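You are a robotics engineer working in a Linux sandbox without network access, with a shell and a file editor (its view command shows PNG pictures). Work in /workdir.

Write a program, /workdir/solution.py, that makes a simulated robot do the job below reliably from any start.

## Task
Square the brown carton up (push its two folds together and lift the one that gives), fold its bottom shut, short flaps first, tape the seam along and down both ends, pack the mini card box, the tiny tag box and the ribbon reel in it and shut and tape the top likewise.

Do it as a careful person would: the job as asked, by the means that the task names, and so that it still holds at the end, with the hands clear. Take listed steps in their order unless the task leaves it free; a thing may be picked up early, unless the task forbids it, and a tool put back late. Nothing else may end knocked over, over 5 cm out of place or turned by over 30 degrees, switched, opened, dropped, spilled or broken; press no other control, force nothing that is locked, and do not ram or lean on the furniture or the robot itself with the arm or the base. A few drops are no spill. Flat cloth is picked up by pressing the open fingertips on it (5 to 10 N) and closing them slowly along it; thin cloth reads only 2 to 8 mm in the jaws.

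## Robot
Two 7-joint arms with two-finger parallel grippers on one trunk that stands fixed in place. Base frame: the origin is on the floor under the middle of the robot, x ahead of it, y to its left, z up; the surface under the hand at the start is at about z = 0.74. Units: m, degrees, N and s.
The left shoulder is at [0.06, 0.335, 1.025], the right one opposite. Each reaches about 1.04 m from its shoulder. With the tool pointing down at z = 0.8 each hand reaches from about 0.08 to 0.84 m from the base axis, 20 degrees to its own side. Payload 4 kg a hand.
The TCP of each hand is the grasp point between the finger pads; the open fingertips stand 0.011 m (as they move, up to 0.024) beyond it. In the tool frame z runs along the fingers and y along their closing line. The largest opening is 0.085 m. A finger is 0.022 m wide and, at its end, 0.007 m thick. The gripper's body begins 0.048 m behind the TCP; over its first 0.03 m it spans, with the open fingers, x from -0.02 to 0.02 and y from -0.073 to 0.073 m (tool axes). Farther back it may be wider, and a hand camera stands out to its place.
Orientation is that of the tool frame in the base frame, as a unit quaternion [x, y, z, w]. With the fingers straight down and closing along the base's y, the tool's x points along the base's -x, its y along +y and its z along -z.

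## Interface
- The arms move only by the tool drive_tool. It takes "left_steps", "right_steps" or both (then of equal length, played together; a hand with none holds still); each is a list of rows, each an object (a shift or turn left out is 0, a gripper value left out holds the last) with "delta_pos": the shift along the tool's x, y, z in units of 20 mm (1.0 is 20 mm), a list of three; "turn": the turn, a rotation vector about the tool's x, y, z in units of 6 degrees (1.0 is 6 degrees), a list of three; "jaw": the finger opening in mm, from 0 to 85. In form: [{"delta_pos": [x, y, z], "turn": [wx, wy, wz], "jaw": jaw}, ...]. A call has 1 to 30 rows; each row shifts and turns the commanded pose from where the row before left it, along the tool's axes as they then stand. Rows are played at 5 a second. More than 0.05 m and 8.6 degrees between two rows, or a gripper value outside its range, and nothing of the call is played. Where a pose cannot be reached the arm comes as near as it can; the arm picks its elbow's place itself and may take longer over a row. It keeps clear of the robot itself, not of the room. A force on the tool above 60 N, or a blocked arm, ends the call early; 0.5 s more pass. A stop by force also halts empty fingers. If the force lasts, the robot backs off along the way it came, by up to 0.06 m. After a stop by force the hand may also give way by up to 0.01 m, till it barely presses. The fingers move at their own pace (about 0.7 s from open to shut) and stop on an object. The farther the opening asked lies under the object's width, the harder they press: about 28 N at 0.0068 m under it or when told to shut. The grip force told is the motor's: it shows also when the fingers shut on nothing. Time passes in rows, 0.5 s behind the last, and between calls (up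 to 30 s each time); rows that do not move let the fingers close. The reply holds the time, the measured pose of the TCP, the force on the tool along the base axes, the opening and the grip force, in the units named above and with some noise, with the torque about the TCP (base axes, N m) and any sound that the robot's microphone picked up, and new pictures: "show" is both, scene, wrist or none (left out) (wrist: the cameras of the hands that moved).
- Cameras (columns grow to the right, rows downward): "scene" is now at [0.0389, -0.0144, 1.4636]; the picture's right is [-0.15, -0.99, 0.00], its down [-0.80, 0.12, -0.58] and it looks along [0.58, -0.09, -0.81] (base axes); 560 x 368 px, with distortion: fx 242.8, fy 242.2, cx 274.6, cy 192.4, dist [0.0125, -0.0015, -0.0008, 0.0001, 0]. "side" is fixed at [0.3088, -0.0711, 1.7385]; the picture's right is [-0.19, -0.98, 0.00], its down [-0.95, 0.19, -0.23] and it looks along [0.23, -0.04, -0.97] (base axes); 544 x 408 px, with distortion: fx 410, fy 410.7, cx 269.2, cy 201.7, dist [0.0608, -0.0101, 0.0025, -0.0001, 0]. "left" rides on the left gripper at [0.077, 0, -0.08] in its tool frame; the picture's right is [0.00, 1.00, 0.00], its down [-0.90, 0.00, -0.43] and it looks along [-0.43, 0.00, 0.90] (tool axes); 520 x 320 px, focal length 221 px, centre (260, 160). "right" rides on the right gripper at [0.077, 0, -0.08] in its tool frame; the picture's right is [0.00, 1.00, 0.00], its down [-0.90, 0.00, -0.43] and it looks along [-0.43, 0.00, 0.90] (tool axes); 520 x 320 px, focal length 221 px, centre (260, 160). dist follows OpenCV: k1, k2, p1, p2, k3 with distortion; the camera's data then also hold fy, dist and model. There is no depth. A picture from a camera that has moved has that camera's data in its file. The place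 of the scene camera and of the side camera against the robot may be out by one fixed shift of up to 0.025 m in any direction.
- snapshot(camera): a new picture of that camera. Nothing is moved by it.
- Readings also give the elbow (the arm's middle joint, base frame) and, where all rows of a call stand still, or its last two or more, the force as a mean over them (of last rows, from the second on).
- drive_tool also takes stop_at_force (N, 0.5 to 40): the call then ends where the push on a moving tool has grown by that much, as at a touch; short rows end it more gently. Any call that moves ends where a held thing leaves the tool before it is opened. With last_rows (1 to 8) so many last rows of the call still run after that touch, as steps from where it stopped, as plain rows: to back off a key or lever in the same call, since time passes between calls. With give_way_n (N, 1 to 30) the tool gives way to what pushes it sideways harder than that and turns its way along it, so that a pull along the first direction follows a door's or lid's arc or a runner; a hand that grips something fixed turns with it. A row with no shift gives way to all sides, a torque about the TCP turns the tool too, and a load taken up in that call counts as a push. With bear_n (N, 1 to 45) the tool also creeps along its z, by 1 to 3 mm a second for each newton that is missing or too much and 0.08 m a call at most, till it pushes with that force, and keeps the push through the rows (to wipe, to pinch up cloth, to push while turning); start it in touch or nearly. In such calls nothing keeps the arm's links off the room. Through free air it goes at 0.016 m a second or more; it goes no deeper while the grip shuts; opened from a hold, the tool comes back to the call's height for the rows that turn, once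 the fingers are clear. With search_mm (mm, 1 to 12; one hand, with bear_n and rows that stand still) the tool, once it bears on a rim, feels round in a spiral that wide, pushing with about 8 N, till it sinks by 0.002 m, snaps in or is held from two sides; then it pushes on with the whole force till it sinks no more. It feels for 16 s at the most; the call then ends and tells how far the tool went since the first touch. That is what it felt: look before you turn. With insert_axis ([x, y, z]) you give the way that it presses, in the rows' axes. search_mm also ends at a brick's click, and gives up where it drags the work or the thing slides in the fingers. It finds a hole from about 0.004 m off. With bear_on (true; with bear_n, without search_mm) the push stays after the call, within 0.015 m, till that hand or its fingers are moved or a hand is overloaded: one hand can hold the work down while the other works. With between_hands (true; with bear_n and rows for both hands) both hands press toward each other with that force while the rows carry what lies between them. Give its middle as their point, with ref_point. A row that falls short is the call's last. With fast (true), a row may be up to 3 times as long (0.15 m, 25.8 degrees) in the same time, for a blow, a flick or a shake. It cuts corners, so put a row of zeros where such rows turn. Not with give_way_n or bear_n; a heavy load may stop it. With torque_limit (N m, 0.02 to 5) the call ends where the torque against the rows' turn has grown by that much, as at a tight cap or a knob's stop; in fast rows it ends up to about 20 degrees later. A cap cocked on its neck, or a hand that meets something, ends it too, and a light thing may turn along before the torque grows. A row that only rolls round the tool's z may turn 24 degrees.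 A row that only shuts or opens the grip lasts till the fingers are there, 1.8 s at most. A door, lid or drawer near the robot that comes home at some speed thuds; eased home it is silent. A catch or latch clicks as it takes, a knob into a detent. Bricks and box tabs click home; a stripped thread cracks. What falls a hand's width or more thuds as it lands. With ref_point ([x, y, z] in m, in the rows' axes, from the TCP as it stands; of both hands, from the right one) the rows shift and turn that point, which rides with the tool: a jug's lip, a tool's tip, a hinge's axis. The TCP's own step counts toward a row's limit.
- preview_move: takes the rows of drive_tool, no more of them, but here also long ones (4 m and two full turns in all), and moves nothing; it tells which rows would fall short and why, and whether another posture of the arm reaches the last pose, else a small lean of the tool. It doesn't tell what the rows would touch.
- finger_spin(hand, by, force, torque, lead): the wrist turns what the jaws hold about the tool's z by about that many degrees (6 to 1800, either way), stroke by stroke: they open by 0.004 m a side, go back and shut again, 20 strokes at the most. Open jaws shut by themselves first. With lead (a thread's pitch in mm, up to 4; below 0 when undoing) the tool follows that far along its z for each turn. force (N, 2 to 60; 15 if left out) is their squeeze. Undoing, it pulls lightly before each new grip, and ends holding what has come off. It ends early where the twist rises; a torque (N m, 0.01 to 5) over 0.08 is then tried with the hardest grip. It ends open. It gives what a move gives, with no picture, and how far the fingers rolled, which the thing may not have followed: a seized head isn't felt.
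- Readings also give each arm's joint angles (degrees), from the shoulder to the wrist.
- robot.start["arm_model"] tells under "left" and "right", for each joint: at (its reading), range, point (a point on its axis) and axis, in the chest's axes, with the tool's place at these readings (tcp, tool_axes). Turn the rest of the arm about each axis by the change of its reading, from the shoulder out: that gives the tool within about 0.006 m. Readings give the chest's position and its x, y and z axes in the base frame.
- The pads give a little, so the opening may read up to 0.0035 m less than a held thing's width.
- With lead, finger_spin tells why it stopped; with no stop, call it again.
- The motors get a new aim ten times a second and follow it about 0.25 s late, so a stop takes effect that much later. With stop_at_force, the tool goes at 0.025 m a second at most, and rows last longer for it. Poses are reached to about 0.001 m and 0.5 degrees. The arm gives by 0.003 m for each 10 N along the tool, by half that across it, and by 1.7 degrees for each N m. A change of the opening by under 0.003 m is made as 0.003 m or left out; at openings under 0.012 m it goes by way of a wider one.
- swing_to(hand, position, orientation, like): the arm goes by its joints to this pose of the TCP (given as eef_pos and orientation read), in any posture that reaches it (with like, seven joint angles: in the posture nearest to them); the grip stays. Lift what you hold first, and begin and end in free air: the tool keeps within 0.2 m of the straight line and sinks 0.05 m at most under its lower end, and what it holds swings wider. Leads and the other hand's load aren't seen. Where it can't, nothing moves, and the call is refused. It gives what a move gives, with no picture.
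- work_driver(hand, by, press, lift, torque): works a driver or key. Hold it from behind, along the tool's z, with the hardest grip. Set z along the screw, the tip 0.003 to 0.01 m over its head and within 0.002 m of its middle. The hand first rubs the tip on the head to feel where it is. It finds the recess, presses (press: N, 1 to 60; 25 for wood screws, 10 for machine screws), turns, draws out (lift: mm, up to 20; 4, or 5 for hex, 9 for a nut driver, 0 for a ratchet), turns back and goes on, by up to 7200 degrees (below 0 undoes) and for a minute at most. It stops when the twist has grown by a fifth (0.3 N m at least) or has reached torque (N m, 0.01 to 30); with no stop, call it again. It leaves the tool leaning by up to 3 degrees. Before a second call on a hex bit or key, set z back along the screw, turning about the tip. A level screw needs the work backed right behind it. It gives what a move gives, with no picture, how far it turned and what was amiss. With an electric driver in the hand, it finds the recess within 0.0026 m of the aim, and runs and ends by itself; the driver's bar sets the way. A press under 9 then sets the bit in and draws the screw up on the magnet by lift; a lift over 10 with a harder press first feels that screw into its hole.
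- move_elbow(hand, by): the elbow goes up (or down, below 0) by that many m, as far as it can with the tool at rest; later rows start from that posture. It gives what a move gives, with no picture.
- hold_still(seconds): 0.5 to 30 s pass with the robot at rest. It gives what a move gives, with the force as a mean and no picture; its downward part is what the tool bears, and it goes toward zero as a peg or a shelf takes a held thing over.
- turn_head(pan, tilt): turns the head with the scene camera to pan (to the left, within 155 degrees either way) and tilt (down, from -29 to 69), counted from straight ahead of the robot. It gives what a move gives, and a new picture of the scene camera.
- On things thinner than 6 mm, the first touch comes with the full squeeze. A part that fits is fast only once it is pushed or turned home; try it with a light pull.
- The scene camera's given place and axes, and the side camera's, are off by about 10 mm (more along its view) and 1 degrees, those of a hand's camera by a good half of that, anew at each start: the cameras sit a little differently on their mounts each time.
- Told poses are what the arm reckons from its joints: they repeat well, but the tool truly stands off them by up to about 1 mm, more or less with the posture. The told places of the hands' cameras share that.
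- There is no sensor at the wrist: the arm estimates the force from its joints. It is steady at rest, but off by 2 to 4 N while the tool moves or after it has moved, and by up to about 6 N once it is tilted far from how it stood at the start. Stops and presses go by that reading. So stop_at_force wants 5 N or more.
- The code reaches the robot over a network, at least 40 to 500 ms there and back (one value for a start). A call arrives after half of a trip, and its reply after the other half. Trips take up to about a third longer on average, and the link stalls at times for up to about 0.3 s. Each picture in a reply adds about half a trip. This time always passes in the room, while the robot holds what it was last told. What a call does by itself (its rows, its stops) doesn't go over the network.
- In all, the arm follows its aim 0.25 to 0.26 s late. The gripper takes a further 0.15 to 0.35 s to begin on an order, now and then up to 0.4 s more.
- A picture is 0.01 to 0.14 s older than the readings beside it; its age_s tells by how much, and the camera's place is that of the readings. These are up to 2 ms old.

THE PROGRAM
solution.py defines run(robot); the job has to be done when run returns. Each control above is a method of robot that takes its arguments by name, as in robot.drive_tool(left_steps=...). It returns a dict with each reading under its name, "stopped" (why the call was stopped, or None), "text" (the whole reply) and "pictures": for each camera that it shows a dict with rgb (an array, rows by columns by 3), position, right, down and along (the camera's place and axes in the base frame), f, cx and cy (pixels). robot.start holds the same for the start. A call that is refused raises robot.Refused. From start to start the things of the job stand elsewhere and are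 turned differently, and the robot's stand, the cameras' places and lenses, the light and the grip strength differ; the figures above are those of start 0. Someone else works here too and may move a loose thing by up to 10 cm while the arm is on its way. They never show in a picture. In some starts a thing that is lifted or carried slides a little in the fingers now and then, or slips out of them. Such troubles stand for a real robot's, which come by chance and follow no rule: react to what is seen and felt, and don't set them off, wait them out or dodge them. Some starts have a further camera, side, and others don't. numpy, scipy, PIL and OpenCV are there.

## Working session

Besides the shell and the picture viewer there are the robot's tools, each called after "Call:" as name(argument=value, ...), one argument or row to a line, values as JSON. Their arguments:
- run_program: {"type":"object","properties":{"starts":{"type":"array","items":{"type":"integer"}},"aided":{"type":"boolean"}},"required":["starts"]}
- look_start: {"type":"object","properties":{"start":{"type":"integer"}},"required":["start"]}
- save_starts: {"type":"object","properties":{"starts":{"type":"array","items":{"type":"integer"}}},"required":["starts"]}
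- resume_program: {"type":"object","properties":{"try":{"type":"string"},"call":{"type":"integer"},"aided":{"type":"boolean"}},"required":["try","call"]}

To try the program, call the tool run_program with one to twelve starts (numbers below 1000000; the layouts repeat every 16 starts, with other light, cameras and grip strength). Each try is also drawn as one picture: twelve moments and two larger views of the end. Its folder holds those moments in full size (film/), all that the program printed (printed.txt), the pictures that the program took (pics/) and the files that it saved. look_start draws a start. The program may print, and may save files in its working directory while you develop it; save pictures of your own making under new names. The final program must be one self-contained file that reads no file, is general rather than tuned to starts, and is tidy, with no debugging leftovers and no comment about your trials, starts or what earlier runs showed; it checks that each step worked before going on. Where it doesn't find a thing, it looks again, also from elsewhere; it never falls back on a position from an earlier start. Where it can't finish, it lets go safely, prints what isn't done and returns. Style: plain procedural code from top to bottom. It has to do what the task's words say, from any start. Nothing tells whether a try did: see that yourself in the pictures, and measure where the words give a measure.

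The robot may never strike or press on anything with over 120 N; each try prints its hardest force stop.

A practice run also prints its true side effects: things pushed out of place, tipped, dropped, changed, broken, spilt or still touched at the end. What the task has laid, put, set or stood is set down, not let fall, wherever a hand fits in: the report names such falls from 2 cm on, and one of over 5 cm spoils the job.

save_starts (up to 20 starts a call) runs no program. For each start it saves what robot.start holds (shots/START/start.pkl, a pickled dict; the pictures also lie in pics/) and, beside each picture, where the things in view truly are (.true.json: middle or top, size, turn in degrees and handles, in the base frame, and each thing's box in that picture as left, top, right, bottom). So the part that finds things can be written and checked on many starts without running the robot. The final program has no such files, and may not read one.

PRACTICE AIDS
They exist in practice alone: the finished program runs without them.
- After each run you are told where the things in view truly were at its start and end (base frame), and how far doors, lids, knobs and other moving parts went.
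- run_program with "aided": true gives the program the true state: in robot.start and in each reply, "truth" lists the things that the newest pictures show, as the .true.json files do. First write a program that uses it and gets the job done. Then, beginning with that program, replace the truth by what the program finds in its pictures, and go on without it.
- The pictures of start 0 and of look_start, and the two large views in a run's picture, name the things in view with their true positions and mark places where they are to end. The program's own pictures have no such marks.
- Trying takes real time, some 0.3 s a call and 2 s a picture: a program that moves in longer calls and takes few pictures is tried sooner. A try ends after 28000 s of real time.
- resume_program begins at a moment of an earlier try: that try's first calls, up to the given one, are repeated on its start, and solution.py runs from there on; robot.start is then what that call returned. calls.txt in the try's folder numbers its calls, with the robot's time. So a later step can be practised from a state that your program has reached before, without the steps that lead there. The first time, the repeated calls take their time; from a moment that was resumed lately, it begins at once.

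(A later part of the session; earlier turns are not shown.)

```bash
cd /workdir; cat p1_move.py
```

```text
"""Squares a flat carton up, tapes its bottom, packs three things in it and tapes its top.

Units are m, degrees and N, in the robot's base frame. A pose is (position, rotation matrix) and
may carry a finger opening in mm as a third member. A way is a list of poses.
"""
import itertools

import cv2
import numpy as np
from scipy.spatial.transform import Rotation

TABLE = 0.74
CARTON, GUN, REEL = "brown carton", "tape gun", "ribbon reel"
LENGTH, WIDTH, HEIGHT, FLAP, CARD, SLOT = 0.19, 0.135, 0.091, 0.068, 0.0035, 0.003
ITEMS = {"mini card box": (0.09, 0.055, 0.032), "tiny tag box": (0.075, 0.05, 0.028), REEL: (0.052, 0.052, 0.026)}

# The gun's axes: along the handle to the nose, toward the roll, and out of its upper side.
GUN_GRIP = np.array([-0.053, -0.017, -0.002])
GUN_ROLL = np.array([0.0353, 0.01, 0.0])
GUN_ROLLER = np.array([0.1415, -0.0505, 0.0])
GUN_BLADE = np.array([0.1305, -0.0245, 0.0])
GUN_THICKNESS, HANDLE_WIDTH, ROLLER_RADIUS = 0.058, 0.022, 0.012
GUN_SLANT = 34  # by so much the nose hangs down in the fingers

ATTEMPTS = 5
HANDS = ("left", "right")
UP = np.array([0.0, 0.0, 1.0])
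DOWN = np.diag([-1.0, 1.0, -1.0])
SWING_HEIGHT = 1.09
GRASP_LEAN = 14
ELBOW = {"left": -15, "right": -65}  # joint 3, as it suits the work
LOWEST_ELBOW = 104  # joint 2, beyond which the elbow comes near the table

DIRECTIONS = 12  # of the lines that are told apart in a picture
CELL = 0.004
GRID = np.dstack(np.meshgrid(np.arange(0.12, 0.92, CELL), np.arange(-1.0, 0.5, CELL), TABLE, indexing="ij"))
# The lowest and highest brightness, red over green and green over blue, as logarithms against the table's wood.
COLOURS = {"card": ((-0.6, -0.02, -0.04), (-0.13, 0.17, 0.2)),
           "white": ((-0.35, -0.3, -0.6), (9, 0.0, -0.12)),
           "teal": ((-9, -9, -0.7), (9, -0.3, 0.1)),
           "crimson": ((-9, 0.08, -9), (9, 9, -0.24)),
           "red": ((-9, 0.3, -0.3), (9, 9, 0.1)),
           "orange": ((-9, 0.08, 0.05), (9, 0.45, 9)),
           "yellow": ((-0.8, -0.15, 0.15), (9, 0.11, 9))}

state = {}


class Trouble(Exception):
    """A move or a look went wrong; the step may be tried again."""


# ---------------------------------------------------------------- geometry

def vec(*numbers):
    return np.array(numbers, float)


def at_height(point, z):
    return vec(point[0], point[1], z)


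def unit(v):
    return v / np.linalg.norm(v)


def about(axis, angle):
    return Rotation.from_rotvec(unit(np.asarray(axis, float)) * np.radians(angle)).as_matrix()


def yawed(angle):
    return about(UP, angle)


def pitched(angle):
    return about((0, 1, 0), angle)


def heading(angle):
    return vec(cos(angle), sin(angle), 0)


def sin(angle):
    return np.sin(np.radians(angle))


def cos(angle):
    return np.cos(np.radians(angle))


def wrapped(angle, period=360):
    return (angle + period / 2) % period - period / 2


def angle_between(first, second):
    return np.degrees(Rotation.from_matrix(first.T @ second).magnitude())


def same_place(a, b, shift, turn, period=360):
    return np.linalg.norm(a["centre"] - b["centre"]) < shift and abs(wrapped(a["yaw"] - b["yaw"], period)) < turn


def between(a, b, share):
    turn = Rotation.from_matrix(a[1].T @ b[1]).as_rotvec()
    return (a[0] + (b[0] - a[0]) * share, a[1] @ Rotation.from_rotvec(turn * share).as_matrix(), *b[2:])


def rows_needed(a, b, step, turn):
    return max(1, int(np.ceil(max(np.linalg.norm(b[0] - a[0]) / step, angle_between(a[1], b[1]) / turn) - 1e-6)))


def shifted(pose, by):
    return (pose[0] + by, *pose[1:])


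def hand_axes(camera_side, lean_side=None, lean=0):
    """Fingers down, the camera toward camera_side, then the wrist leaning toward lean_side."""
    upright = np.column_stack([camera_side, np.cross(-UP, camera_side), -UP])
    return upright if lean_side is None else about(np.cross(UP, lean_side), lean) @ upright


def tip_length(gap):
    """How far the fingertips stand beyond the TCP at an opening in mm."""
    return 0.011 + 0.0533 * (np.sqrt(1 - ((gap / 2000 - 0.005) / 0.057) ** 2) - 0.753)


def touching(point, normal, axes, gap=0):
    """The pose in which the fingertips' foremost edge lies at a point of a face."""
    edge = -np.clip(axes[:, :2].T @ normal / 0.15, -1, 1) * (0.010, gap / 2000 + 0.006)
    return point - axes[:, :2] @ edge - axes[:, 2] * (tip_length(gap) - 0.001), axes, gap


# ---------------------------------------------------------------- the arms' model

def load_arms(start):
    chest = vec(*start["chest position"])
    state["arms"] = {}
    for hand, arm in start["arm_model"].items():
        limits = np.array(arm["range"], float)
        state["arms"][hand] = {
            "at": vec(*arm["at"]), "low": limits[:, 0], "high": limits[:, 1],
            "axes": [unit(vec(*axis)) for axis in arm["axis"]], "points": np.array(arm["point"]) + chest,
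            "tcp": arm["tcp"] + chest, "tool": Rotation.from_matrix(np.array(arm["tool_axes"]).T).as_matrix()}


def shoulder(hand):
    return state["arms"][hand]["points"][1]


def forward(hand, joints):
    """The tool's position and axes, and each joint's point and axis."""
    arm = state["arms"][hand]
    turns = Rotation.from_rotvec(arm["axes"] * np.radians(joints - arm["at"])[:, None]).as_matrix()
    rotation, offset, points, axes = np.eye(3), np.zeros(3), [], []
    for axis, point, turn in zip(arm["axes"], arm["points"], turns):
        points.append(rotation @ point + offset)
        axes.append(rotation @ axis)
        offset = offset + rotation @ (point - turn @ point)
        rotation = rotation @ turn
    return rotation @ arm["tcp"] + offset, rotation @ arm["tool"], np.array(points), np.array(axes)


def inverse(hand, pose, joints, easing=0):
    """The joint angles nearest to the given ones that reach a pose, or None.

    The first rounds, so many as easing tells, also draw the joints from their limits and set the elbow.
    """
    arm = state["arms"][hand]
    middle, half = (arm["low"] + arm["high"]) / 2, (arm["high"] - arm["low"]) / 2
    for count in range(easing + 10):
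        tcp, tool, points, axes = forward(hand, joints)
        error = np.r_[pose[0] - tcp, 0.3 * Rotation.from_matrix(pose[1] @ tool.T).as_rotvec()]
        jacobian = np.vstack([np.cross(axes, tcp - points).T, 0.3 * axes.T])
        solver = jacobian.T @ np.linalg.inv(jacobian @ jacobian.T + 1e-4 * np.eye(6))
        change = solver @ error
        if count < easing:
            comfort = -30 * ((joints - middle) / half) ** 7 / half
            comfort[2] -= 0.01 * (joints[2] - ELBOW[hand])
            change += (np.eye(7) - solver @ jacobian) @ comfort
        elif np.linalg.norm(error) < 5e-4:
            break
        change *= 0.4 / max(0.4, np.abs(change).max())
        joints = np.clip(joints + np.degrees(change), arm["low"], arm["high"])
    return joints if np.linalg.norm(error) < 0.002 else None


def follow(hand, joints, way):
    """The least leeway of any joint along a way (-1: it can't be followed) and the last posture.

    A joint that has to whirl round, as near a straight wrist, counts as having little.
    """
    arm, margin = state["arms"][hand], 90
    for a, b in zip(way, way[1:]):
        count = rows_needed(a, b, 0.04, 10)
        for i in range(count):
            before, joints = joints, inverse(hand, between(a, b, (i + 1) / count), joints)
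            if joints is None or joints[1] > LOWEST_ELBOW:
                return -1, None
            margin = min(margin, (joints - arm["low"]).min(), (arm["high"] - joints).min(),
                         300 / (1 + np.abs(joints - before).max()))
    return margin, joints


def merit(hand, joints, approach, way):
    """How well a posture suits an approach and the way behind it; below 0 it doesn't do."""
    margin, joints = follow(hand, joints, approach)
    if margin >= 0:
        margin = min(margin, follow(hand, joints, way)[0])
    if margin < 8:
        return margin
    return min(margin, 16) + 8 * (joints[5] > 0) + np.clip(12 - 0.4 * abs(joints[2] - ELBOW[hand]), 0, 8)


def postures(hand, pose):
    """The distinct elbow-up postures that reach a pose."""
    found = []
    for wrist, roll in itertools.product(((10, 70), (-90, 60), (90, 60), (100, -60), (-100, -60)), (-110, 0, 110)):
        joints = inverse(hand, pose, vec(0 if hand == "left" else -20, 45, ELBOW[hand], 90, *wrist, roll), 24)
        if (joints is not None and joints[1] > -25 and abs(joints[2] - ELBOW[hand]) < 60
                and all(np.abs(joints - other).max() > 40 for other in found)):
            found.append(joints)
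    return found


# ---------------------------------------------------------------- moving

def note(reply):
    state["readings"].update(reply)
    state["sounds"] += "".join(line for line in reply["text"].splitlines() if line.startswith("heard"))
    return reply


def reading(hand, name):
    return np.array(state["readings"][f"{hand}_{name}"], float)


def measured(hand):
    return reading(hand, "eef_pos"), Rotation.from_quat(reading(hand, "orientation")).as_matrix()


def aimed(hand):
    return state["aim"][hand]


def gap(hand):
    return 1000 * float(reading(hand, "finger_gap"))


def held_width(name):
    return 1000 * (HANDLE_WIDTH if name == GUN else ITEMS[name][1])


def check_loads():
    for hand, name in list(state["loads"].items()):
        if gap(hand) < held_width(name) - 3.5:
            del state["loads"][hand]
            raise Trouble(f"the {name} has slipped out of the fingers")


def wait(seconds):
    while seconds > 0:
        note(state["robot"].hold_still(seconds=max(0.5, min(30, seconds))))
        seconds -= 30
    check_loads()


def heard(sound):
    return sound in state["sounds"]


def row(a, b):
    step = {"delta_pos": (a[1].T @ (b[0] - a[0]) / 0.02).tolist(),
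            "turn": (np.degrees(Rotation.from_matrix(a[1].T @ b[1]).as_rotvec()) / 6).tolist()}
    if len(b) > 2:
        step["jaw"] = float(b[2])
    return step


def go(ways, step=0.04, turn=8.0, feel=None, loosely=False):
    """Plays each hand's way, pose for pose together.

    With feel (N) it ends at a touch, and loosely it ends where an arm falls short; it then returns True.
    """
    options, state["sounds"] = {"stop_at_force": feel} if feel else {}, ""
    while all(ways.values()):
        legs = {hand: list(zip([aimed(hand)] + way, way)) for hand, way in ways.items()}
        counts = np.max([[rows_needed(a, b, step, turn) for a, b in leg] for leg in legs.values()], axis=0)
        ways = {hand: [between(a, b, (i + 1) / n) for (a, b), n in zip(leg, counts) for i in range(n)]
                for hand, leg in legs.items()}
        played = min(30, int(counts.sum()))
        rows = {f"{hand}_steps": [row(a, b) for a, b in zip([aimed(hand)] + way, way[:played])]
                for hand, way in ways.items()}
        reply = note(state["robot"].drive_tool(**rows, **options))
        stopped = reply["stopped"] or ""
        short = [hand for hand, way in ways.items() if fell_short(hand, way[played - 1], reply)]
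        state["aim"].update({hand: way[played - 1][:2] for hand, way in ways.items()})
        state["aim"].update({hand: measured(hand) for hand in (HANDS if stopped else ways if short else ())})
        check_loads()
        if "left the tool" in stopped:
            played = int(stopped.split("row ")[1].split()[0].strip(":,")) - 1
        elif (stopped and feel) or (short and loosely and not stopped):
            return True
        elif stopped or short:
            raise Trouble(stopped or f"the {short[0]} arm fell short")
        ways = {hand: way[played:] for hand, way in ways.items()}
    return False


def fell_short(hand, pose, reply):
    position, axes = measured(hand)
    return np.linalg.norm(position - pose[0]) > 0.025 or angle_between(axes, pose[1]) > 7


def move(hand, *way, **options):
    return go({hand: list(way)}, **options)


def move_both(pose_of, stations, **options):
    """Moves both hands through pose_of(hand, *station) for each station."""
    return go({hand: [pose_of(hand, *station) for station in stations] for hand in HANDS}, **options)


def set_jaws(hand, opening):
    move(hand, (*aimed(hand), opening))


def settle(hand):
    """In free air: makes up for what the hand stands off its aim, as it does after a stop."""
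    goal, (position, axes) = aimed(hand), measured(hand)
    if np.linalg.norm(position - goal[0]) > 0.0015 or angle_between(axes, goal[1]) > 0.7:
        state["aim"][hand] = position, axes
        move(hand, goal)


def wrench(hand):
    return np.r_[reading(hand, "force"), reading(hand, "ft_torque")]


def push_at(hand, point, normal, unloaded):
    """How hard the hand, or what it holds, bears on a face at a point."""
    noise = np.repeat((1.2, 0.12), 3)
    pattern = np.r_[normal, np.cross(point - measured(hand)[0], normal)] / noise
    return pattern @ ((wrench(hand) - unloaded) / noise) / (pattern @ pattern)


def raised(hand, pose):
    """A pose above all that stands on the table, drawn toward the shoulder where the reach asks for it."""
    position = at_height(pose[0], max(pose[0][2], SWING_HEIGHT))
    wrist = position - 0.31 * pose[1][:, 2] - shoulder(hand)
    span = np.hypot(*wrist[:2])
    room = np.sqrt(max(0.645 ** 2 - wrist[2] ** 2, 0.06))
    return (position + at_height(wrist, 0) * (np.clip(span, 0.24, room) / span - 1), *pose[1:])


def best_posture(hand, way):
    """The merit of the posture that suits a way best, and that posture (None: the arm goes on as it stands)."""
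    here, joints = aimed(hand), reading(hand, "joint angles")
    arrive = raised(hand, way[0])
    direct = merit(hand, joints, [here, raised(hand, here), arrive, way[0]], way)
    options = [(direct + 3 * (direct >= 0), direct, None)]
    if direct < 28:
        for posture in postures(hand, arrive):
            worth = merit(hand, posture, [arrive, way[0]], way)
            options.append((worth - 0.002 * np.abs(posture - joints).sum() * (worth > 2), worth, posture))
    return max(options, key=lambda option: option[0])[1:]


def reach(hand, way):
    """Brings the hand from above to the way's first pose, in a posture from which it can follow the rest."""
    worth, posture = best_posture(hand, way)
    leave, arrive = raised(hand, aimed(hand)), raised(hand, way[0])
    if worth < 0:
        raise Trouble(f"the {hand} arm can't reach its work")
    if posture is None:
        move(hand, leave, arrive, way[0])
    else:
        if aimed(hand)[0][2] < SWING_HEIGHT - 0.01:
            move(hand, leave, loosely=True)
        swing(hand, arrive, posture)
        move(hand, way[0])
    settle(hand)


def swing(hand, pose, posture):
    """Changes the arm's posture on the way to a pose; the wrist is flipped in stages that keep the hand high."""
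    joints = reading(hand, "joint angles")
    flips = abs(posture[4] - joints[4]) > 90
    stages = [joints + (posture - joints) * share for share in (0.33, 0.67) if flips]
    for stage in stages:
        while forward(hand, stage)[0][2] < SWING_HEIGHT - 0.02:
            stage[1] -= 2
    for like, goal in zip(stages + [posture], [forward(hand, stage) for stage in stages] + [pose]):
        try:
            reply = note(state["robot"].swing_to(hand=hand, position=goal[0].tolist(), like=like.tolist(),
                                                 orientation=Rotation.from_matrix(goal[1]).as_quat().tolist()))
        except state["robot"].Refused as refusal:
            raise Trouble(str(refusal))
        state["aim"][hand] = measured(hand) if reply["stopped"] else goal[:2]
        check_loads()
        if reply["stopped"]:
            raise Trouble(reply["stopped"])


def park(hand):
    """Takes the hand to its own side, out of the scene camera's view of the table."""
    if hand == "left":
        reach(hand, [(vec(0.36, 0.30, SWING_HEIGHT), yawed(135) @ DOWN)])
    else:
        reach(hand, [(vec(0.36, -0.60, SWING_HEIGHT), yawed(180) @ DOWN)])


def viewpoint(hand, target, distance, turn=0):
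    """A pose that points at a target from above; the camera faces away from the shoulder, then turns."""
    outward = at_height(target - shoulder(hand), 0)
    lean = np.clip(130 * (np.linalg.norm(outward) - 0.40), -15, 32)
    axes = hand_axes(yawed(turn) @ unit(outward), -unit(outward), lean)
    return target - distance * axes[:, 2], axes, 85
```

```bash
cd /workdir; cat p2a.py
```

```text
# ---------------------------------------------------------------- pictures

def snapshot(camera):
    return state["robot"].snapshot(camera=camera)["pictures"][camera]


def look(*cameras):
    return [prepared(camera, snapshot(camera)) for camera in cameras]


def prepared(camera, picture, masked=True):
    """A view: the picture without its distortion, where the robot doesn't hide it, and its lines by direction."""
    lens = np.array([[picture["f"], 0, picture["cx"]], [0, picture.get("fy", picture["f"]), picture["cy"]], [0, 0, 1]])
    rgb = np.asarray(picture["rgb"], np.uint8)
    maps = cv2.initUndistortRectifyMap(lens, vec(*picture.get("dist", (0,) * 5)), None, lens, rgb.shape[1::-1], cv2.CV_32F)
    view = {"camera": camera, "rgb": cv2.remap(rgb, *maps, cv2.INTER_CUBIC, borderMode=cv2.BORDER_REPLICATE),
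            "lens": lens, "position": vec(*picture["position"]),
            "axes": Rotation.from_matrix(np.array([picture[name] for name in ("right", "down", "along")]).T).as_matrix()}
    hidden = np.pad(np.zeros(rgb.shape[:2], np.uint8)[2:-2, 2:-2], 2, constant_values=1)
    position, axes = camera_pose(view)
    for centre, radius in robot_balls() if masked else ():
        if (centre - position) @ axes[:, 2] > radius + 0.01:
            rim = centre + radius * np.array([axes @ heading(angle) for angle in range(0, 360, 30)])
            cv2.fillConvexPoly(hidden, project(view, rim).clip(-2000, 2000).round().astype(np.int32), 1)
    view["open"] = cv2.dilate(hidden, np.ones((3, 3))) == 0
    view["lines"], view["crests"] = (maps * view["open"] for maps in line_maps(view["rgb"]))
    return view


def robot_balls():
    """Balls (centre, radius) that cover both arms and hands."""
    balls = []
    for hand in HANDS:
        (tcp, axes), half = measured(hand), gap(hand) / 2000
        reach_out = tip_length(gap(hand))
        rods = [((0, 0, -0.085), (0, 0, -0.15), 0.042), ((0, 0, -0.15), (0, 0, -0.31), 0.05),
                ((0.085, 0, -0.11), (-0.04, 0, -0.11), 0.028)]
        for side in (-1, 1):
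            pad, knuckle = side * (half + 0.006), side * (0.5 * half + 0.034)
            rods += [((0, pad, reach_out - 0.008), (0, pad, reach_out - 0.04), 0.013),
                     ((0, pad, reach_out - 0.045), (0, knuckle, -0.06), 0.018), ((0, knuckle, -0.06), (0, 0, -0.09), 0.022)]
        rods = [(tcp + axes @ a, tcp + axes @ b, radius) for a, b, radius in rods]
        joints = forward(hand, reading(hand, "joint angles"))[2]
        rods += [(joints[1], joints[3], 0.06), (joints[3], joints[5], 0.056)]
        for a, b, radius in rods:
            balls += [(centre, radius) for centre in np.linspace(a, b, 2 + int(2 * np.linalg.norm(b - a) / radius))]
    return balls


def line_maps(rgb):
    """For each of DIRECTIONS normals: how clearly a step or a thin line runs through each pixel (0 to 1), and how
    much better than by chance an edge laid there meets the crest of one."""
    shades = np.log(rgb.astype(np.float32) + 12) @ np.float32([[0.33, 1.2, 0.5], [0.33, -1.2, 0.5], [0.33, 0, -1.0]])
    y, x = np.mgrid[-8:9, -8:9]
    energies, peaks = [], []
    for angle in np.arange(DIRECTIONS) * 180 / DIRECTIONS:
        across, along = (x * cos(angle) + y * sin(angle)) / 1.1, (y * cos(angle) - x * sin(angle)) / 3.0
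        bell = np.exp(-(across ** 2 + along ** 2) / 2)
        bell /= bell.sum()
        ridge = bell * (across ** 2 - (bell * across ** 2).sum())
        step, line = (cv2.filter2D(shades, -1, kernel) for kernel in (bell * across, 0.75 * ridge))
        energies.append(np.sqrt((step ** 2 + line ** 2).sum(axis=2)))
        peaks.append(energies[-1] >= cv2.dilate(energies[-1], np.uint8((abs(across) < 2.1) & (abs(along) < 0.19))))
    energies = np.array(energies)
    lines = energies / (energies + 0.02 + 2 * np.median(energies))
    crests = [cv2.GaussianBlur(cv2.dilate(crest, np.ones((3, 3))), (0, 0), 1)
              for crest in lines * peaks * (energies > 0.75 * energies.max(axis=0))]
    return lines, np.array([crest - cv2.GaussianBlur(crest, (0, 0), 8) for crest in crests])


def camera_pose(view, mounts=None):
    """Where a camera truly is: the error of its mount is a shift and a turn about the fingers' place in its view."""
    mount = {**state["mounts"], **(mounts or {})}[view["camera"]]
    pivot, axes = vec(0, 0.038, 0.098), view["axes"] @ Rotation.from_rotvec(mount[3:]).as_matrix()
    return view["position"] + view["axes"] @ (mount[:3] + pivot) - axes @ pivot, axes


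def project(view, points, mounts=None):
    position, axes = camera_pose(view, mounts)
    local = (points - position) @ axes
    return local[..., :2] / np.maximum(local[..., 2:], 0.005) * view["lens"].diagonal()[:2] + view["lens"][:2, 2]


def unproject(view, pixels, z):
    """The points at a height that some pixels show."""
    position, axes = camera_pose(view)
    flat = (np.asarray(pixels) - view["lens"][:2, 2]) / view["lens"].diagonal()[:2]
    rays = flat @ axes[:, :2].T + axes[:, 2]
    return position + rays * (z - position[2]) / np.minimum(rays[..., 2:], -0.05)


def pixel_index(view, pixels):
    """Rows and columns of the nearest pixels; those outside the picture fall on its border."""
    height, width = view["open"].shape
    return (pixels[..., 1] + 0.5).clip(0, height - 1).astype(int), (pixels[..., 0] + 0.5).clip(0, width - 1).astype(int)


# ---------------------------------------------------------------- shapes
# A shape is a list of convex prisms, each an array of its two end faces' corners.

def prism(outline, thickness):
    return np.array([outline, outline + thickness])


def block(low, high):
    outline = np.array([(low[0], low[1], 0), (high[0], low[1], 0), (high[0], high[1], 0), (low[0], high[1], 0)])
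    return prism(outline + low[2] * UP, (high[2] - low[2]) * UP)


def drum(centre, radius, low, high):
    return prism(at_height(centre, low) + radius * np.array([heading(angle) for angle in range(0, 360, 15)]), (high - low) * UP)


def placed(shape, position, axes):
    return [part @ axes.T + position for part in shape]


def rim_height(box):
    return TABLE + HEIGHT + (FLAP + 0.0005 if box["stand"] == "inverted" else 0.0025)


def box_frame(box):
    """The middle of the upper rim, the way along the seam toward the robot, and the way to the robot's right."""
    return at_height(box["centre"], rim_height(box)), heading(box["yaw"]), heading(box["yaw"] + 90)


def carton_pose(box):
    """The middle of the walls, and axes with z toward the flaps that are being worked on."""
    if box["stand"] == "lying":
        return (at_height(box["centre"], TABLE + CARD + WIDTH / 2 * sin(box["angle"])), yawed(box["yaw"]) @ about((1, 0, 0), 90))
    return at_height(box["centre"], rim_height(box) - HEIGHT / 2), yawed(box["yaw"])


def carton_shape(box):
    """The four walls, and the upper and lower flaps; these come in the order near, far, left, right."""
    long, short = vec(LENGTH, 0, 0), WIDTH * heading(box["angle"])
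    lower = 90 if box["stand"] == "upright" else 0
    shape = []
    for middle, side, sunk, folded in zip((long / 2, -long / 2, -short / 2, short / 2), (short, -short, long, -long),
                                          (CARD, CARD, 0, 0), box.get("flaps", (0, 0, 0, 0))):
        outward, top = np.cross(unit(side), UP), (HEIGHT / 2 - sunk) * UP
        shape.append(prism(middle + np.array([-side / 2 - top, side / 2 - top, side / 2 + top, top - side / 2]), CARD * outward))
        half = side / 2 - SLOT * unit(side)
        for up, angle in ((UP, folded), (-UP, lower)):
            tip = FLAP * (up * cos(angle) - outward * sin(angle))
            shape.append(prism(middle + top * up[2] + np.array([-half, half, half + tip, tip - half]),
                               CARD * (outward * cos(angle) + up * sin(angle))))
    return placed(shape, *carton_pose(box))


def gun_shape(position, axes):
    """The roll, the rim and the knob of its hub, the handle, and the end of the side plate."""
    return placed([drum(GUN_ROLL, 0.054, -0.024, 0.025), drum(GUN_ROLL, 0.037, 0.025, 0.0253),
                   drum(GUN_ROLL, 0.0136, 0.025, 0.029), block((-0.152, -0.027, -0.013), (-0.023, -0.006, 0.013)),
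                   block((-0.039, -0.027, -0.029), (0, 0.024, -0.0266))], position, axes)


def thing_shape(thing):
    """The gun, the reel with its flanges and label, or a box with its lid, lying on the table."""
    if thing["name"] == GUN:
        return gun_shape(at_height(thing["centre"], TABLE + GUN_THICKNESS / 2), yawed(thing["yaw"]))
    length, width, height = ITEMS[thing["name"]]
    if thing["name"] == REEL:
        parts = [drum((0, 0), radius, top - 0.001, top)
                 for radius, top in ((width / 2, 0.002), (width / 2, height), (0.02, height + 0.0003))]
    else:
        parts = [block((-length / 2, -width / 2, low), (length / 2, width / 2, high))
                 for low, high in ((0, height - 0.012), (height - 0.012, height))]
    return placed(parts, at_height(thing["centre"], TABLE), yawed(thing["yaw"]))


def faces_of(part):
    """The outward normals of a prism's sides and of its two ends, and a point of each."""
    sides = np.cross(np.roll(part[0], -1, axis=0) - part[0], part[1, 0] - part[0, 0])
    end = np.cross(part[0, 1] - part[0, 0], part[0, 2] - part[0, 1])
    normals, points = np.vstack([sides, end, end]), np.vstack([part[0], part[:, 0]])
    outward = np.sign(((points - part.mean(axis=(0, 1))) * normals).sum(axis=1))
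    return normals * (outward / np.linalg.norm(normals, axis=1))[:, None], points


def in_sight(shape, points, eye):
    """Which of the points no prism hides from the eye."""
    seen = np.ones(len(points), bool)
    for part in shape:
        normals, on_face = faces_of(part)
        height = ((eye - on_face) * normals).sum(axis=1) + 0.0003
        descent = (eye - points) @ normals.T
        crossing = height / np.where(descent == 0, 1e-9, descent)
        seen &= np.where(descent > 0, crossing, 0).max(axis=1) >= np.where(descent > 0, 1, crossing).min(axis=1).clip(max=1)
    return seen


def visible_edges(shape, view, spacing=5):
    """Points on the edges that a view shows, some pixels apart: each edge's two corners and the share between them.

    Of a sheet of card only the outline counts.
    """
    eye, ends, first = camera_pose(view)[0], [], 0
    for part in shape:
        count = part.shape[1]
        normals, on_face = faces_of(part)
        facing = ((eye - on_face) * normals).sum(axis=1) > 0
        thick = np.linalg.norm(part[1, 0] - part[0, 0]) > 1.1 * CARD
        for i in range(count):
            following = (i + 1) % count
            edges = ((i, following, count), (count + i, count + following, count + 1), (following, count + following, following))
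            ends += [(first + a, first + b) for a, b, face in edges
                     if facing[i] != facing[face] or (thick and facing[i] and normals[i] @ normals[face] < 0.9)]
        first += 2 * count
    corners, ends = corners_of(shape), np.array(ends)
    lengths = np.linalg.norm(np.diff(project(view, corners)[ends], axis=1)[:, 0], axis=1).clip(max=600)
    marks = np.arange(spacing / 2, lengths.sum(), spacing)
    edge = np.searchsorted(lengths.cumsum(), marks)
    ends, shares = ends[edge], 1 - (lengths.cumsum()[edge] - marks) / lengths[edge]
    seen = in_sight(shape, on_edges(corners, ends, shares), eye)
    return ends[seen], shares[seen]


def corners_of(shape):
    return np.vstack([part.reshape(-1, 3) for part in shape])


def on_edges(corners, ends, shares):
    return corners[..., ends[:, 0], :] * (1 - shares[:, None]) + corners[..., ends[:, 1], :] * shares[:, None]


def edge_pixels(view, corners, ends, shares, mounts=None):
    """Where points on edges lie in a picture, the edges' normals there, and the line maps that go with these."""
    pixels = project(view, on_edges(corners, ends, shares), mounts)
    run = project(view, on_edges(corners, ends, shares + 0.02), mounts) - pixels
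    angle = np.arctan2(run[..., 0], -run[..., 1])
    return pixels, np.stack([np.cos(angle), np.sin(angle)], -1), np.round(angle / np.pi * DIRECTIONS).astype(int) % DIRECTIONS


# ---------------------------------------------------------------- fitting shapes to pictures

def evidence(shape, views, mounts=None):
    """The sum of line strengths along a shape's visible edges, and at how many points they were taken."""
    total, count = 0.0, 0
    for view in views:
        pixels, _, directions = edge_pixels(view, corners_of(shape), *visible_edges(shape, view), mounts)
        index = pixel_index(view, pixels)
        total, count = total + view["crests"][(directions, *index)].sum(), count + view["open"][index].sum()
    return total, count


def search(shape_of, guess, views, reach_around, yaws, keep=3):
    """The places on a grid round a guess at which a shape's edges meet the most lines."""
    steps = np.arange(-round(reach_around / 0.004), round(reach_around / 0.004) + 1) * 0.004
    shifts = np.array([(x, y, 0) for x in steps for y in steps])
    scores = np.zeros((len(yaws), len(shifts)))
    for score, yaw in zip(scores, yaws):
        shape = shape_of({**guess, "yaw": yaw})
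        for view in views:
            ends, shares = visible_edges(shape, view)
            stride = 1 + len(ends) // 130
            ends, shares = ends[::stride], shares[::stride]
            directions = edge_pixels(view, corners_of(shape), ends, shares)[2]
            pixels = project(view, on_edges(corners_of(shape), ends, shares) + shifts[:, None])
            score += stride * view["crests"][(directions, *pixel_index(view, pixels))].sum(axis=1)
    found = []
    for _ in range(keep):
        turn, place = np.unravel_index(scores.argmax(), scores.shape)
        found.append({**guess, "centre": guess["centre"] + shifts[place], "yaw": yaws[turn]})
        scores[np.ix_(np.abs(wrapped(np.array(yaws) - yaws[turn])) < 8, np.abs(shifts - shifts[place]).max(axis=1) < 0.014)] = -9
    return found


def nearest_lines(view, pixels, normals, directions, spread):
    """How far along the normals the best line near each pixel lies, and how much it counts."""
    offsets = np.arange(-2 * spread - 1, 2 * spread + 1.1, 0.5)
    height, width = view["open"].shape
    probes = (pixels[:, None] + offsets[:, None] * normals[:, None]).clip(0, (width - 1, height - 1)).astype(np.float32)
    strength = cv2.remap(view["lines"].reshape(-1, width), probes[..., 0],
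                         probes[..., 1] + np.float32(height * directions[:, None]), cv2.INTER_LINEAR)
    before, here, after = strength[:, :-2], strength[:, 1:-1], strength[:, 2:]
    peaks = here ** 2 * (here > before) * (here >= after) * np.exp(-(offsets[1:-1] / spread) ** 2 / 2)
    best = (np.arange(len(pixels)), peaks.argmax(axis=1))
    fraction = (before - after)[best] / np.minimum((before - 2 * here + after)[best], -1e-6) / 2
    return offsets[1:-1][best[1]] + 0.5 * fraction.clip(-1, 1), peaks[best] * view["open"][pixel_index(view, pixels)]


def fit(shape_of, guess, leeway, views, spreads=(4, 3, 2, 1.5, 1.5)):
    """Draws a shape's edges onto the lines of the views, by the entries that leeway names and within about that much.

    An entry named after a camera is the error of its mount.
    """
    sizes = [np.size(guess[name]) for name in leeway]
    scales = np.hstack([np.resize(leeway[name], size) for name, size in zip(leeway, sizes)])

    def changed(change):
        parts = np.split(change * scales, np.cumsum(sizes)[:-1])
        return {**guess, **{name: guess[name] + part.reshape(np.shape(guess[name])) for name, part in zip(leeway, parts)}}

    change, nudges = np.zeros(len(scales)), 0.01 * np.eye(len(scales))
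    for spread in spreads:
        thing, others = changed(change), [changed(change + nudge) for nudge in nudges]
        shape, other_corners = shape_of(thing), [corners_of(shape_of(other)) for other in others]
        matrix, pull = np.eye(len(scales)), -change
        for view in views:
            edges = visible_edges(shape, view)
            if len(edges[0]) == 0:
                continue
            pixels, normals, directions = edge_pixels(view, corners_of(shape), *edges, thing)
            offsets, weights = nearest_lines(view, pixels, normals, directions, spread)
            slopes = np.array([((project(view, on_edges(corners, *edges), other) - pixels) * normals).sum(axis=1)
                               for corners, other in zip(other_corners, others)]) / 0.01
            matrix += (slopes * weights) @ slopes.T
            pull += 1.3 * (slopes * weights) @ offsets
        change += np.linalg.solve(matrix, pull)
    return changed(change)


def support(shape, views):
    """How well the views bear a shape out: about 0.3 where it stands, half that or less elsewhere."""
    total, count = evidence(shape, views)
    return total / (count + 30)


def best_of(shape_of, things, views):
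    """The thing whose edges the views bear out best; an edge where they show none counts against it."""
    return max(things, key=lambda thing: np.dot(evidence(shape_of(thing), views), (1, -0.1)))


# ---------------------------------------------------------------- colours

def tints_at(view, points):
    """Brightness and colour ratios at an array of points; NaN where the view doesn't show them."""
    pixels = project(view, points).clip(-9, 9999).astype(np.float32)
    rgb = cv2.remap(cv2.GaussianBlur(view["rgb"], (0, 0), 0.6), pixels, None, cv2.INTER_LINEAR)
    tints = np.log(rgb + 4.0) @ np.array([[1 / 3, 1, 0], [1 / 3, -1, 1], [1 / 3, 0, -1]])
    return np.where(view["open"][pixel_index(view, pixels)][..., None], tints, np.nan)


def wood_tint(views):
    """The tint of the table, which is the most of what is bright in front of the robot."""
    ahead = (abs(GRID[..., 0] - 0.52) < 0.18) & (abs(GRID[..., 1] + 0.25) < 0.35)
    tints = np.vstack([tints_at(view, GRID)[ahead] for view in views])
    low, high = np.nanpercentile(tints[:, 0], (55, 90))
    return np.median(tints[(tints[:, 0] >= low) & (tints[:, 0] <= high)], axis=0)


def coloured(views, colour, points, unseen=0.0):
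    """For each point, the share of the views that show a colour there."""
    low, high = COLOURS[colour]
    tints = np.array([tints_at(view, points) - state["wood"][view["camera"]] for view in views])
    seen, matching = np.isfinite(tints[..., 0]).sum(axis=0), ((tints > low) & (tints < high)).all(axis=-1).sum(axis=0)
    return np.where(seen > 0, matching / seen.clip(1), unseen)


def table_top(view):
    """The cells of the table: those behind the two straight edges at which its bright top ends."""
    def edge(shade):
        steps = np.nan_to_num(shade[3:] - shade[:-3])
        steps = np.median(steps, axis=1) + steps.mean(axis=1)
        return steps.max(), steps.argmax() + 1.5

    tops = []
    for yaw in np.arange(-15, 15.1, 1.5):
        shade = (tints_at(view, GRID @ yawed(yaw).T)[..., 0] - state["wood"][view["camera"]][0]).clip(-0.7, 0)
        near_step, near = edge(shade[:, (abs(GRID[0, :, 1] + 0.2) < 0.3)])
        left_step, left = edge(shade[int(near):int(near) + 80, ::-1].T)
        x, y, _ = np.moveaxis(GRID @ yawed(yaw) - GRID[0, -1], -1, 0) / CELL
        tops.append((near_step + left_step, (x > near) & (-y > left)))
    return max(tops, key=lambda top: top[0])[1]


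def map_table(view):
    """Notes for each cell how far it lies within the table's edges and off the large white things that stand on it."""
    top, taken = np.uint8(table_top(view)), np.zeros(GRID.shape[:2], np.uint8)
    white = cv2.morphologyEx(np.uint8(coloured([view], "white", GRID)), cv2.MORPH_OPEN, np.ones((3, 3)))
    for outline in cv2.findContours(white * top, cv2.RETR_EXTERNAL, cv2.CHAIN_APPROX_SIMPLE)[0]:
        if cv2.contourArea(outline) * CELL ** 2 > 0.004:
            cv2.fillConvexPoly(taken, cv2.convexHull(outline), 1)
    inside, outside = (cv2.distanceTransform(np.uint8(mask), cv2.DIST_L2, 5) for mask in (top > taken, top <= taken))
    state["room"] = CELL * (inside - outside)


def table_room(point):
    cell = np.round((point - GRID[0, 0])[:2] / CELL).astype(int).clip(0, np.subtract(GRID.shape[:2], 1))
    return state["room"][tuple(cell)]
```

```bash
cd /workdir; cat p2b.py
```

```text
def patches(name):
    """How a thing looks from above: its height and its patches (colour, weight, outline), later ones over earlier."""
    def oblong(length, width, middle=(0, 0, 0)):
        return block(vec(-length, -width, 0) / 2, vec(length, width, 0) / 2)[0] + middle

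    def disc(radius, middle=(0, 0, 0)):
        return drum(middle, radius, 0, 0)[0]

    if name == CARTON:
        length, width = LENGTH + WIDTH, HEIGHT + 2 * FLAP
        return 0.008, [("card", -0.7, oblong(length + 0.05, width + 0.05)), ("card", 1, oblong(length, width))]
    if name == GUN:
        return 0.044, [("red", 0.35, oblong(0.128, 0.02, (-0.088, -0.017, 0))), ("orange", 0.3, disc(0.054, GUN_ROLL)),
                       ("red", 0.35, disc(0.037, GUN_ROLL))]
    length, width, height = ITEMS[name]
    if name == REEL:
        return height, [("yellow", -2, disc(0.06)), ("white", 0.3, disc(0.027)), ("yellow", 0.8, disc(0.017))]
    colour = "teal" if name == "mini card box" else "crimson"
    return height, [(colour, -0.7, oblong(length + 0.03, width + 0.03)), (colour, 1, oblong(length, width))]


def spot(name, views, cells):
    """On which of some cells a thing's colours are matched best, and how well (up to 1)."""
    height, parts = patches(name)
    maps = {colour: np.float32(coloured(views, colour, GRID + height * UP, 0.15)) for colour, _, _ in parts}
    half = int(max(np.linalg.norm(outline, axis=1).max() for _, _, outline in parts) / CELL) + 1
    found = []
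    for yaw in range(0, {GUN: 360, REEL: 1}.get(name, 180), 6):
        stencil = np.zeros((2 * half + 1,) * 2, np.uint8)
        for index, (_, _, outline) in enumerate(parts, 1):
            cv2.fillConvexPoly(stencil, np.int32(((outline @ yawed(yaw).T)[:, 1::-1] / CELL + half) * 16), index, shift=4)
        match = cells * sum(weight * cv2.filter2D(maps[colour], -1, (stencil == index) / (stencil == index).sum(),
                                                  borderType=cv2.BORDER_CONSTANT)
                            for index, (colour, weight, _) in enumerate(parts, 1))
        found.append({"name": name, "centre": at_height(GRID.reshape(-1, 3)[match.argmax()], 0), "yaw": yaw,
                      "match": match.max()})
    return max(found, key=lambda thing: thing["match"])


def shows_tape(box, view):
    """Whether a band that is redder than the card beside it runs along the seam and down the near end."""
    rim, along, across = box_frame(box)
    seam = rim + CARD * UP + np.outer(np.linspace(-0.08, 0.08, 9), along)
    end = rim + (LENGTH / 2 + CARD) * along - np.outer((0.01, 0.017, 0.024), UP)
    for stations, spare in ((seam, 1), (end, 1)):
        redness = tints_at(view, stations[:, None] + np.outer((-0.048, 0.048, -0.007, 0.007), across))[..., 1:].sum(axis=2)
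        if not (redness[:, 2:].min(axis=1) - np.fmin(*redness[:, :2].T) > 0.13).sum() >= len(stations) - spare:
            return False
    return True


# ---------------------------------------------------------------- finding the things

def under(box):
    """The cells on which the standing carton stands."""
    return (np.abs((GRID - box["centre"]) @ yawed(box["yaw"]))[..., :2] < (LENGTH / 2, WIDTH / 2)).all(axis=2)


def free_cells(name):
    """Where on the table to look for a thing: not in the carton, and the things to pack lie apart from the gun."""
    cells = (state["room"] > -0.01) & ~under(state["box"])
    if name != GUN and GUN in state["things"]:
        cells &= np.linalg.norm((GRID - state["things"][GUN]["centre"])[..., :2], axis=2) > 0.15
    return cells


def locate_thing(name, views):
    """The gun or one of the things to pack as the views show it on the table, or None."""
    rough = spot(name, views, free_cells(name))
    yaws = rough["yaw"] + np.arange(-15, 16, 3) * (name != REEL)
    leeway = {"centre": (0.005, 0.005, 0), "yaw": 4 * (name != REEL)}
    starts = search(thing_shape, rough, views, 0.02, np.unique(yaws), 2)
    thing = best_of(thing_shape, [fit(thing_shape, start, leeway, views) for start in [rough] + starts], views)
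    if rough["match"] < 0.45 or support(thing_shape(thing), views) < 0.14:
        return None
    state["things"][name] = thing
    return thing


def lookouts(name):
    """Where to look for a thing: where it was last seen, where the scene camera shows it, then all over the table."""
    if name in state["things"]:
        yield state["things"][name]["centre"]
    for hand in HANDS:
        park(hand)
    yield spot(name, look("scene"), free_cells(name))["centre"]
    for x, y in itertools.product((0.42, 0.62), (-0.55, -0.3) if name == GUN else (0.1, -0.1, -0.3)):
        yield vec(x, y, 0)


def find_thing(name, hand):
    for place in lookouts(name):
        pose = viewpoint(hand, at_height(place, TABLE + 0.03), 0.22)
        if best_posture(hand, [pose])[0] >= 0:
            reach(hand, [pose])
            thing = locate_thing(name, look(hand))
            if thing:
                return thing
    raise Trouble(f"the {name} is nowhere to be seen")


def look_again(thing, hand):
    """A last look from just above a thing; raises Trouble if it no longer lies as it did."""
    views = look(hand)
    seen = fit(thing_shape, thing, {"centre": (0.004, 0.004, 0), "yaw": 3 * (thing["name"] != REEL)}, views, (6, 4, 3, 2))
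    if support(thing_shape(seen), views) < 0.16 or not same_place(seen, thing, 0.005, 5):
        raise Trouble(f"the {thing['name']} has been moved")


def contents(box, views):
    """The things that any of the views shows in the open carton."""
    return [name for name in ITEMS if any(spot(name, [view], under(box))["match"] > 0.35 for view in views)]


def gun_in_hand():
    """How the gun sits in the right hand (the TCP and the tool's axes, in the gun's axes), or None."""
    tcp, tool = measured("right")
    views = [prepared("right", snapshot("right"), masked=False)]

    def gun_to_tool(hold):
        return Rotation.from_rotvec(hold["turn"], degrees=True).as_matrix().T @ yawed(180) @ DOWN

    def shape_of(hold):
        axes = tool @ gun_to_tool(hold).T
        return gun_shape(tcp - axes @ hold["grip"], axes)

    starts = [{"grip": GUN_GRIP + (slid, 0, -0.003), "turn": vec(0, GUN_SLANT + sunk, 0)}
              for slid in (-0.024, -0.016, -0.008, 0, 0.008) for sunk in (-12, 0, 12)]
    leeway = {"grip": (0.006, 0.0007, 0.004), "turn": (1, 6, 1.5)}
    hold = best_of(shape_of, [fit(shape_of, start, leeway, views, (14, 10, 7, 5, 3)) for start in starts], views)
    hold = fit(shape_of, hold, leeway, views, (3, 2, 2))
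    if support(shape_of(hold), views) > 0.25:
        return {"grip": hold["grip"], "tool": gun_to_tool(hold), "slant": hold["turn"][1]}


# ---------------------------------------------------------------- finding the carton

def locate_box(guess, views):
    """The carton as the views show it within a hand's length of a guess; flaps that are taken to be shut stay so."""
    leeway = {"centre": (0.005, 0.005, 0), "yaw": 3, "angle": 0.1 if guess["angle"] < 8 else 2}
    if guess["stand"] != "lying" and min(guess["flaps"]) < 90:
        leeway["flaps"] = 3
    starts = [guess] + search(carton_shape, guess, views, 0.112, guess["yaw"] + np.arange(-36, 37, 4))
    box = best_of(carton_shape, [fit(carton_shape, start, leeway, views, (4, 3, 2)) for start in starts], views)
    for flap in (2, 3, 0, 1) if "flaps" in leeway else ():
        if flap >= 2 or max(box["flaps"][2:]) < 25:
            others = [{**box, "flaps": np.where(np.arange(4) == flap, angle, box["flaps"])} for angle in range(-45, 106, 5)]
            box = best_of(carton_shape, [box] + others, views)
    return fit(carton_shape, box, leeway, views, (3, 2, 1.5, 1.5))


def other_states(box):
    """How else the carton may stand after a step that was meant to leave it like this."""
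    if box["stand"] == "lying":
        tube = {**box, "stand": "inverted", "angle": 87, "flaps": (0, 0, 0, 0)}
        return [{**box, "angle": angle} for angle in (2, 25, 45, 65, 87)] + [tube]
    shut = [{**box, "flaps": (90, 90, angle, angle)} for angle in (52, 90)]
    if box["stand"] == "inverted":
        return shut + [{**box, "stand": stand, "flaps": (0, 0, 0, 0)} for stand in ("lying", "upright")]
    return shut + [{**box, "stand": "inverted", "flaps": (90, 90, 90, 90)}]


def box_viewpoint(hand, box):
    height = {"lying": 0.07 * sin(box["angle"]), "inverted": 0.125, "upright": 0.08}[box["stand"]]
    target = at_height(box["centre"], TABLE + height)
    if hand == "right":
        return viewpoint(hand, target, 0.24)
    axes = hand_axes(heading(-75), heading(105), 36)
    return target + axes @ (0.03, 0, -0.27), axes, 85


def other_places(box):
    """Where else the carton may stand after a step that was broken off."""
    centres = [box["centre"]] + ([state["place"][0]] if "place" in state else [])
    return [{**guess, "centre": centre, "yaw": guess["yaw"] + turn}
            for guess in [box] + other_states(box) for centre in centres for turn in (-50, 50)]


def find_box(expected):
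    """Looks where the carton is and how it stands: with the scene camera and the left one, then with the right one."""
    for hand, other in (HANDS, HANDS[::-1]):
        if hand in state["loads"]:
            break
        if other not in state["loads"]:
            park(other)
        reach(hand, [box_viewpoint(hand, expected)])
        views = look("scene", hand)
        box = locate_box(expected, views)
        for guesses, enough in ((other_states, 0.23), (other_places, 0.18)):
            if support(carton_shape(box), views) < enough:
                box = best_of(carton_shape, [box] + [locate_box(guess, views) for guess in guesses(expected)], views)
        if support(carton_shape(box), views) > 0.18:
            box["taped"] = box["stand"] != "lying" and min(box["flaps"][2:]) > 75 and shows_tape(box, views[0])
            box["contents"] = contents(box, views) if box["stand"] == "upright" else []
            state["box"] = box
            return box
    raise Trouble("the carton can't be made out")


def glance(box, *hands):
    """The carton as the cameras show it from where they are; raises Trouble if it has clearly been moved."""
    views, leeway = look("scene", *hands), {"centre": (0.002, 0.002, 0), "yaw": 1}
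    starts = [box] + search(carton_shape, box, views, 0.112, box["yaw"] + np.arange(-36, 37, 6), 1)
    here, there = (fit(carton_shape, start, leeway, views) for start in starts)
    moved = evidence(carton_shape(there), views)[0] > 1.4 * evidence(carton_shape(here), views)[0] + 15
    if moved and not same_place(there, box, 0.012, 6):
        raise Trouble("the carton has been moved")
    return there if moved else here


# ---------------------------------------------------------------- the first look

def pads_shape(_):
    """The pads of the open fingers, in the tool's axes."""
    outline = np.array([(-0.011, 0, -0.0264), (0.011, 0, -0.0264), (0.011, 0, 0.0063), (0.007, 0, 0.011),
                        (-0.007, 0, 0.011), (-0.011, 0, 0.0063)])
    return [prism(outline + (0, side * 0.0426, 0), vec(0, side * 0.0056, 0)) for side in (-1, 1)]


def views_round(centre):
    """Three views of a place by each hand's camera, and the same views of its own fingers, in the tool's axes."""
    views, of_fingers = [], {hand: [] for hand in HANDS}
    for hand in HANDS:
        for turn in (-120, 0, 120):
            reach(hand, [viewpoint(hand, at_height(centre, TABLE), 0.29, turn)])
            picture, (tcp, tool) = snapshot(hand), measured(hand)
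            views.append(prepared(hand, picture))
            view = prepared(hand, picture, masked=False)
            of_fingers[hand].append({**view, "position": (view["position"] - tcp) @ tool, "axes": tool.T @ view["axes"]})
        park(hand)
    return views, of_fingers


def fit_pads(hand, views):
    """Shifts a hand camera's mount till the pads stand where it shows them."""
    starts = [{hand: state["mounts"][hand] + (x, 0, z, 0, 0, 0)}
              for x, z in ((0, 0), (-0.002, -0.004), (-0.002, 0.004), (0.002, -0.004), (0.002, 0.004))]
    fits = [fit(pads_shape, start, {hand: (0.002, 0.002, 0.002, 0, 0, 0.002)}, views, (5, 4, 3, 2, 1.5)) for start in starts]
    state["mounts"].update(max(fits, key=lambda mounts: evidence(pads_shape(mounts), views, mounts)[0]))


def calibrate(rough, scenes, views, of_fingers):
    """Fits the flat carton and the errors of the cameras' mounts to the views, and returns the carton."""
    def fit_all(flat, hand_leeway, spreads):
        leeway = {"centre": (0.02, 0.02, 0), "yaw": 5, "left": hand_leeway, "right": hand_leeway,
                  "scene": (0.015, 0.015, 0.02, 0.02, 0.02, 0.02)}
        flat = fit(carton_shape, {**flat, **state["mounts"]}, leeway, scenes + views, spreads)
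        state["mounts"] = {camera: flat.pop(camera) for camera in state["mounts"]}
        return flat

    guess = {"stand": "lying", "centre": rough["centre"], "angle": 2}
    yaws = wrapped(rough["yaw"] + np.r_[-9:10:3, 171:190:3])
    starts = search(carton_shape, guess, views, 0.072, yaws, 4)
    flat = best_of(carton_shape, [fit(carton_shape, start, {"centre": (0.005, 0.005, 0), "yaw": 3}, views) for start in starts], views)
    seen, = search(carton_shape, {**flat, "centre": rough["centre"]}, scenes, 0.02, [flat["yaw"]], 1)
    state["mounts"]["scene"][:3] = (flat["centre"] - seen["centre"]) @ scenes[0]["axes"]
    flat = fit_all(flat, (0.002, 0.002, 0.003, 0.002, 0.002, 0), (6, 5, 4, 3, 2, 1.5))
    for _ in range(2):
        for hand in HANDS:
            fit_pads(hand, of_fingers[hand])
        flat = fit_all(flat, (0, 0, 0, 0.005, 0.005, 0), (2, 1.5, 1.5))
    return flat


def survey():
    """Maps the table and finds the flat carton, whose edges also tell how the cameras truly sit, and the other things."""
    for pan, tilt in ((-12, 54), (-12, 54), (-22, 58), (-4, 50)):
        state["mounts"] = {camera: np.zeros(6) for camera in ("scene", *HANDS)}
        for hand in HANDS:
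            park(hand)
        scenes = [prepared("scene", note(state["robot"].turn_head(pan=pan, tilt=tilt))["pictures"]["scene"])]
        state["wood"] = {"scene": wood_tint(scenes)}
        map_table(scenes[0])
        rough = spot(CARTON, scenes, (state["room"] > 0.06) & (GRID[..., 0] < 0.75))
        views, of_fingers = views_round(rough["centre"])
        scenes += look("scene")
        flat = state["box"] = calibrate(rough, scenes, views, of_fingers)
        if min(support(carton_shape(flat), [view]) for view in scenes + views) > 0.12:
            break
    else:
        raise Trouble("the flat carton can't be made out")
    state["wood"].update({hand: wood_tint([view for view in views if view["camera"] == hand]) for hand in HANDS})
    map_table(scenes[-1])
    for name in (GUN, *ITEMS):
        locate_thing(name, scenes[-1:] + views[1::3]) or find_thing(name, "right" if name == GUN else "left")
```

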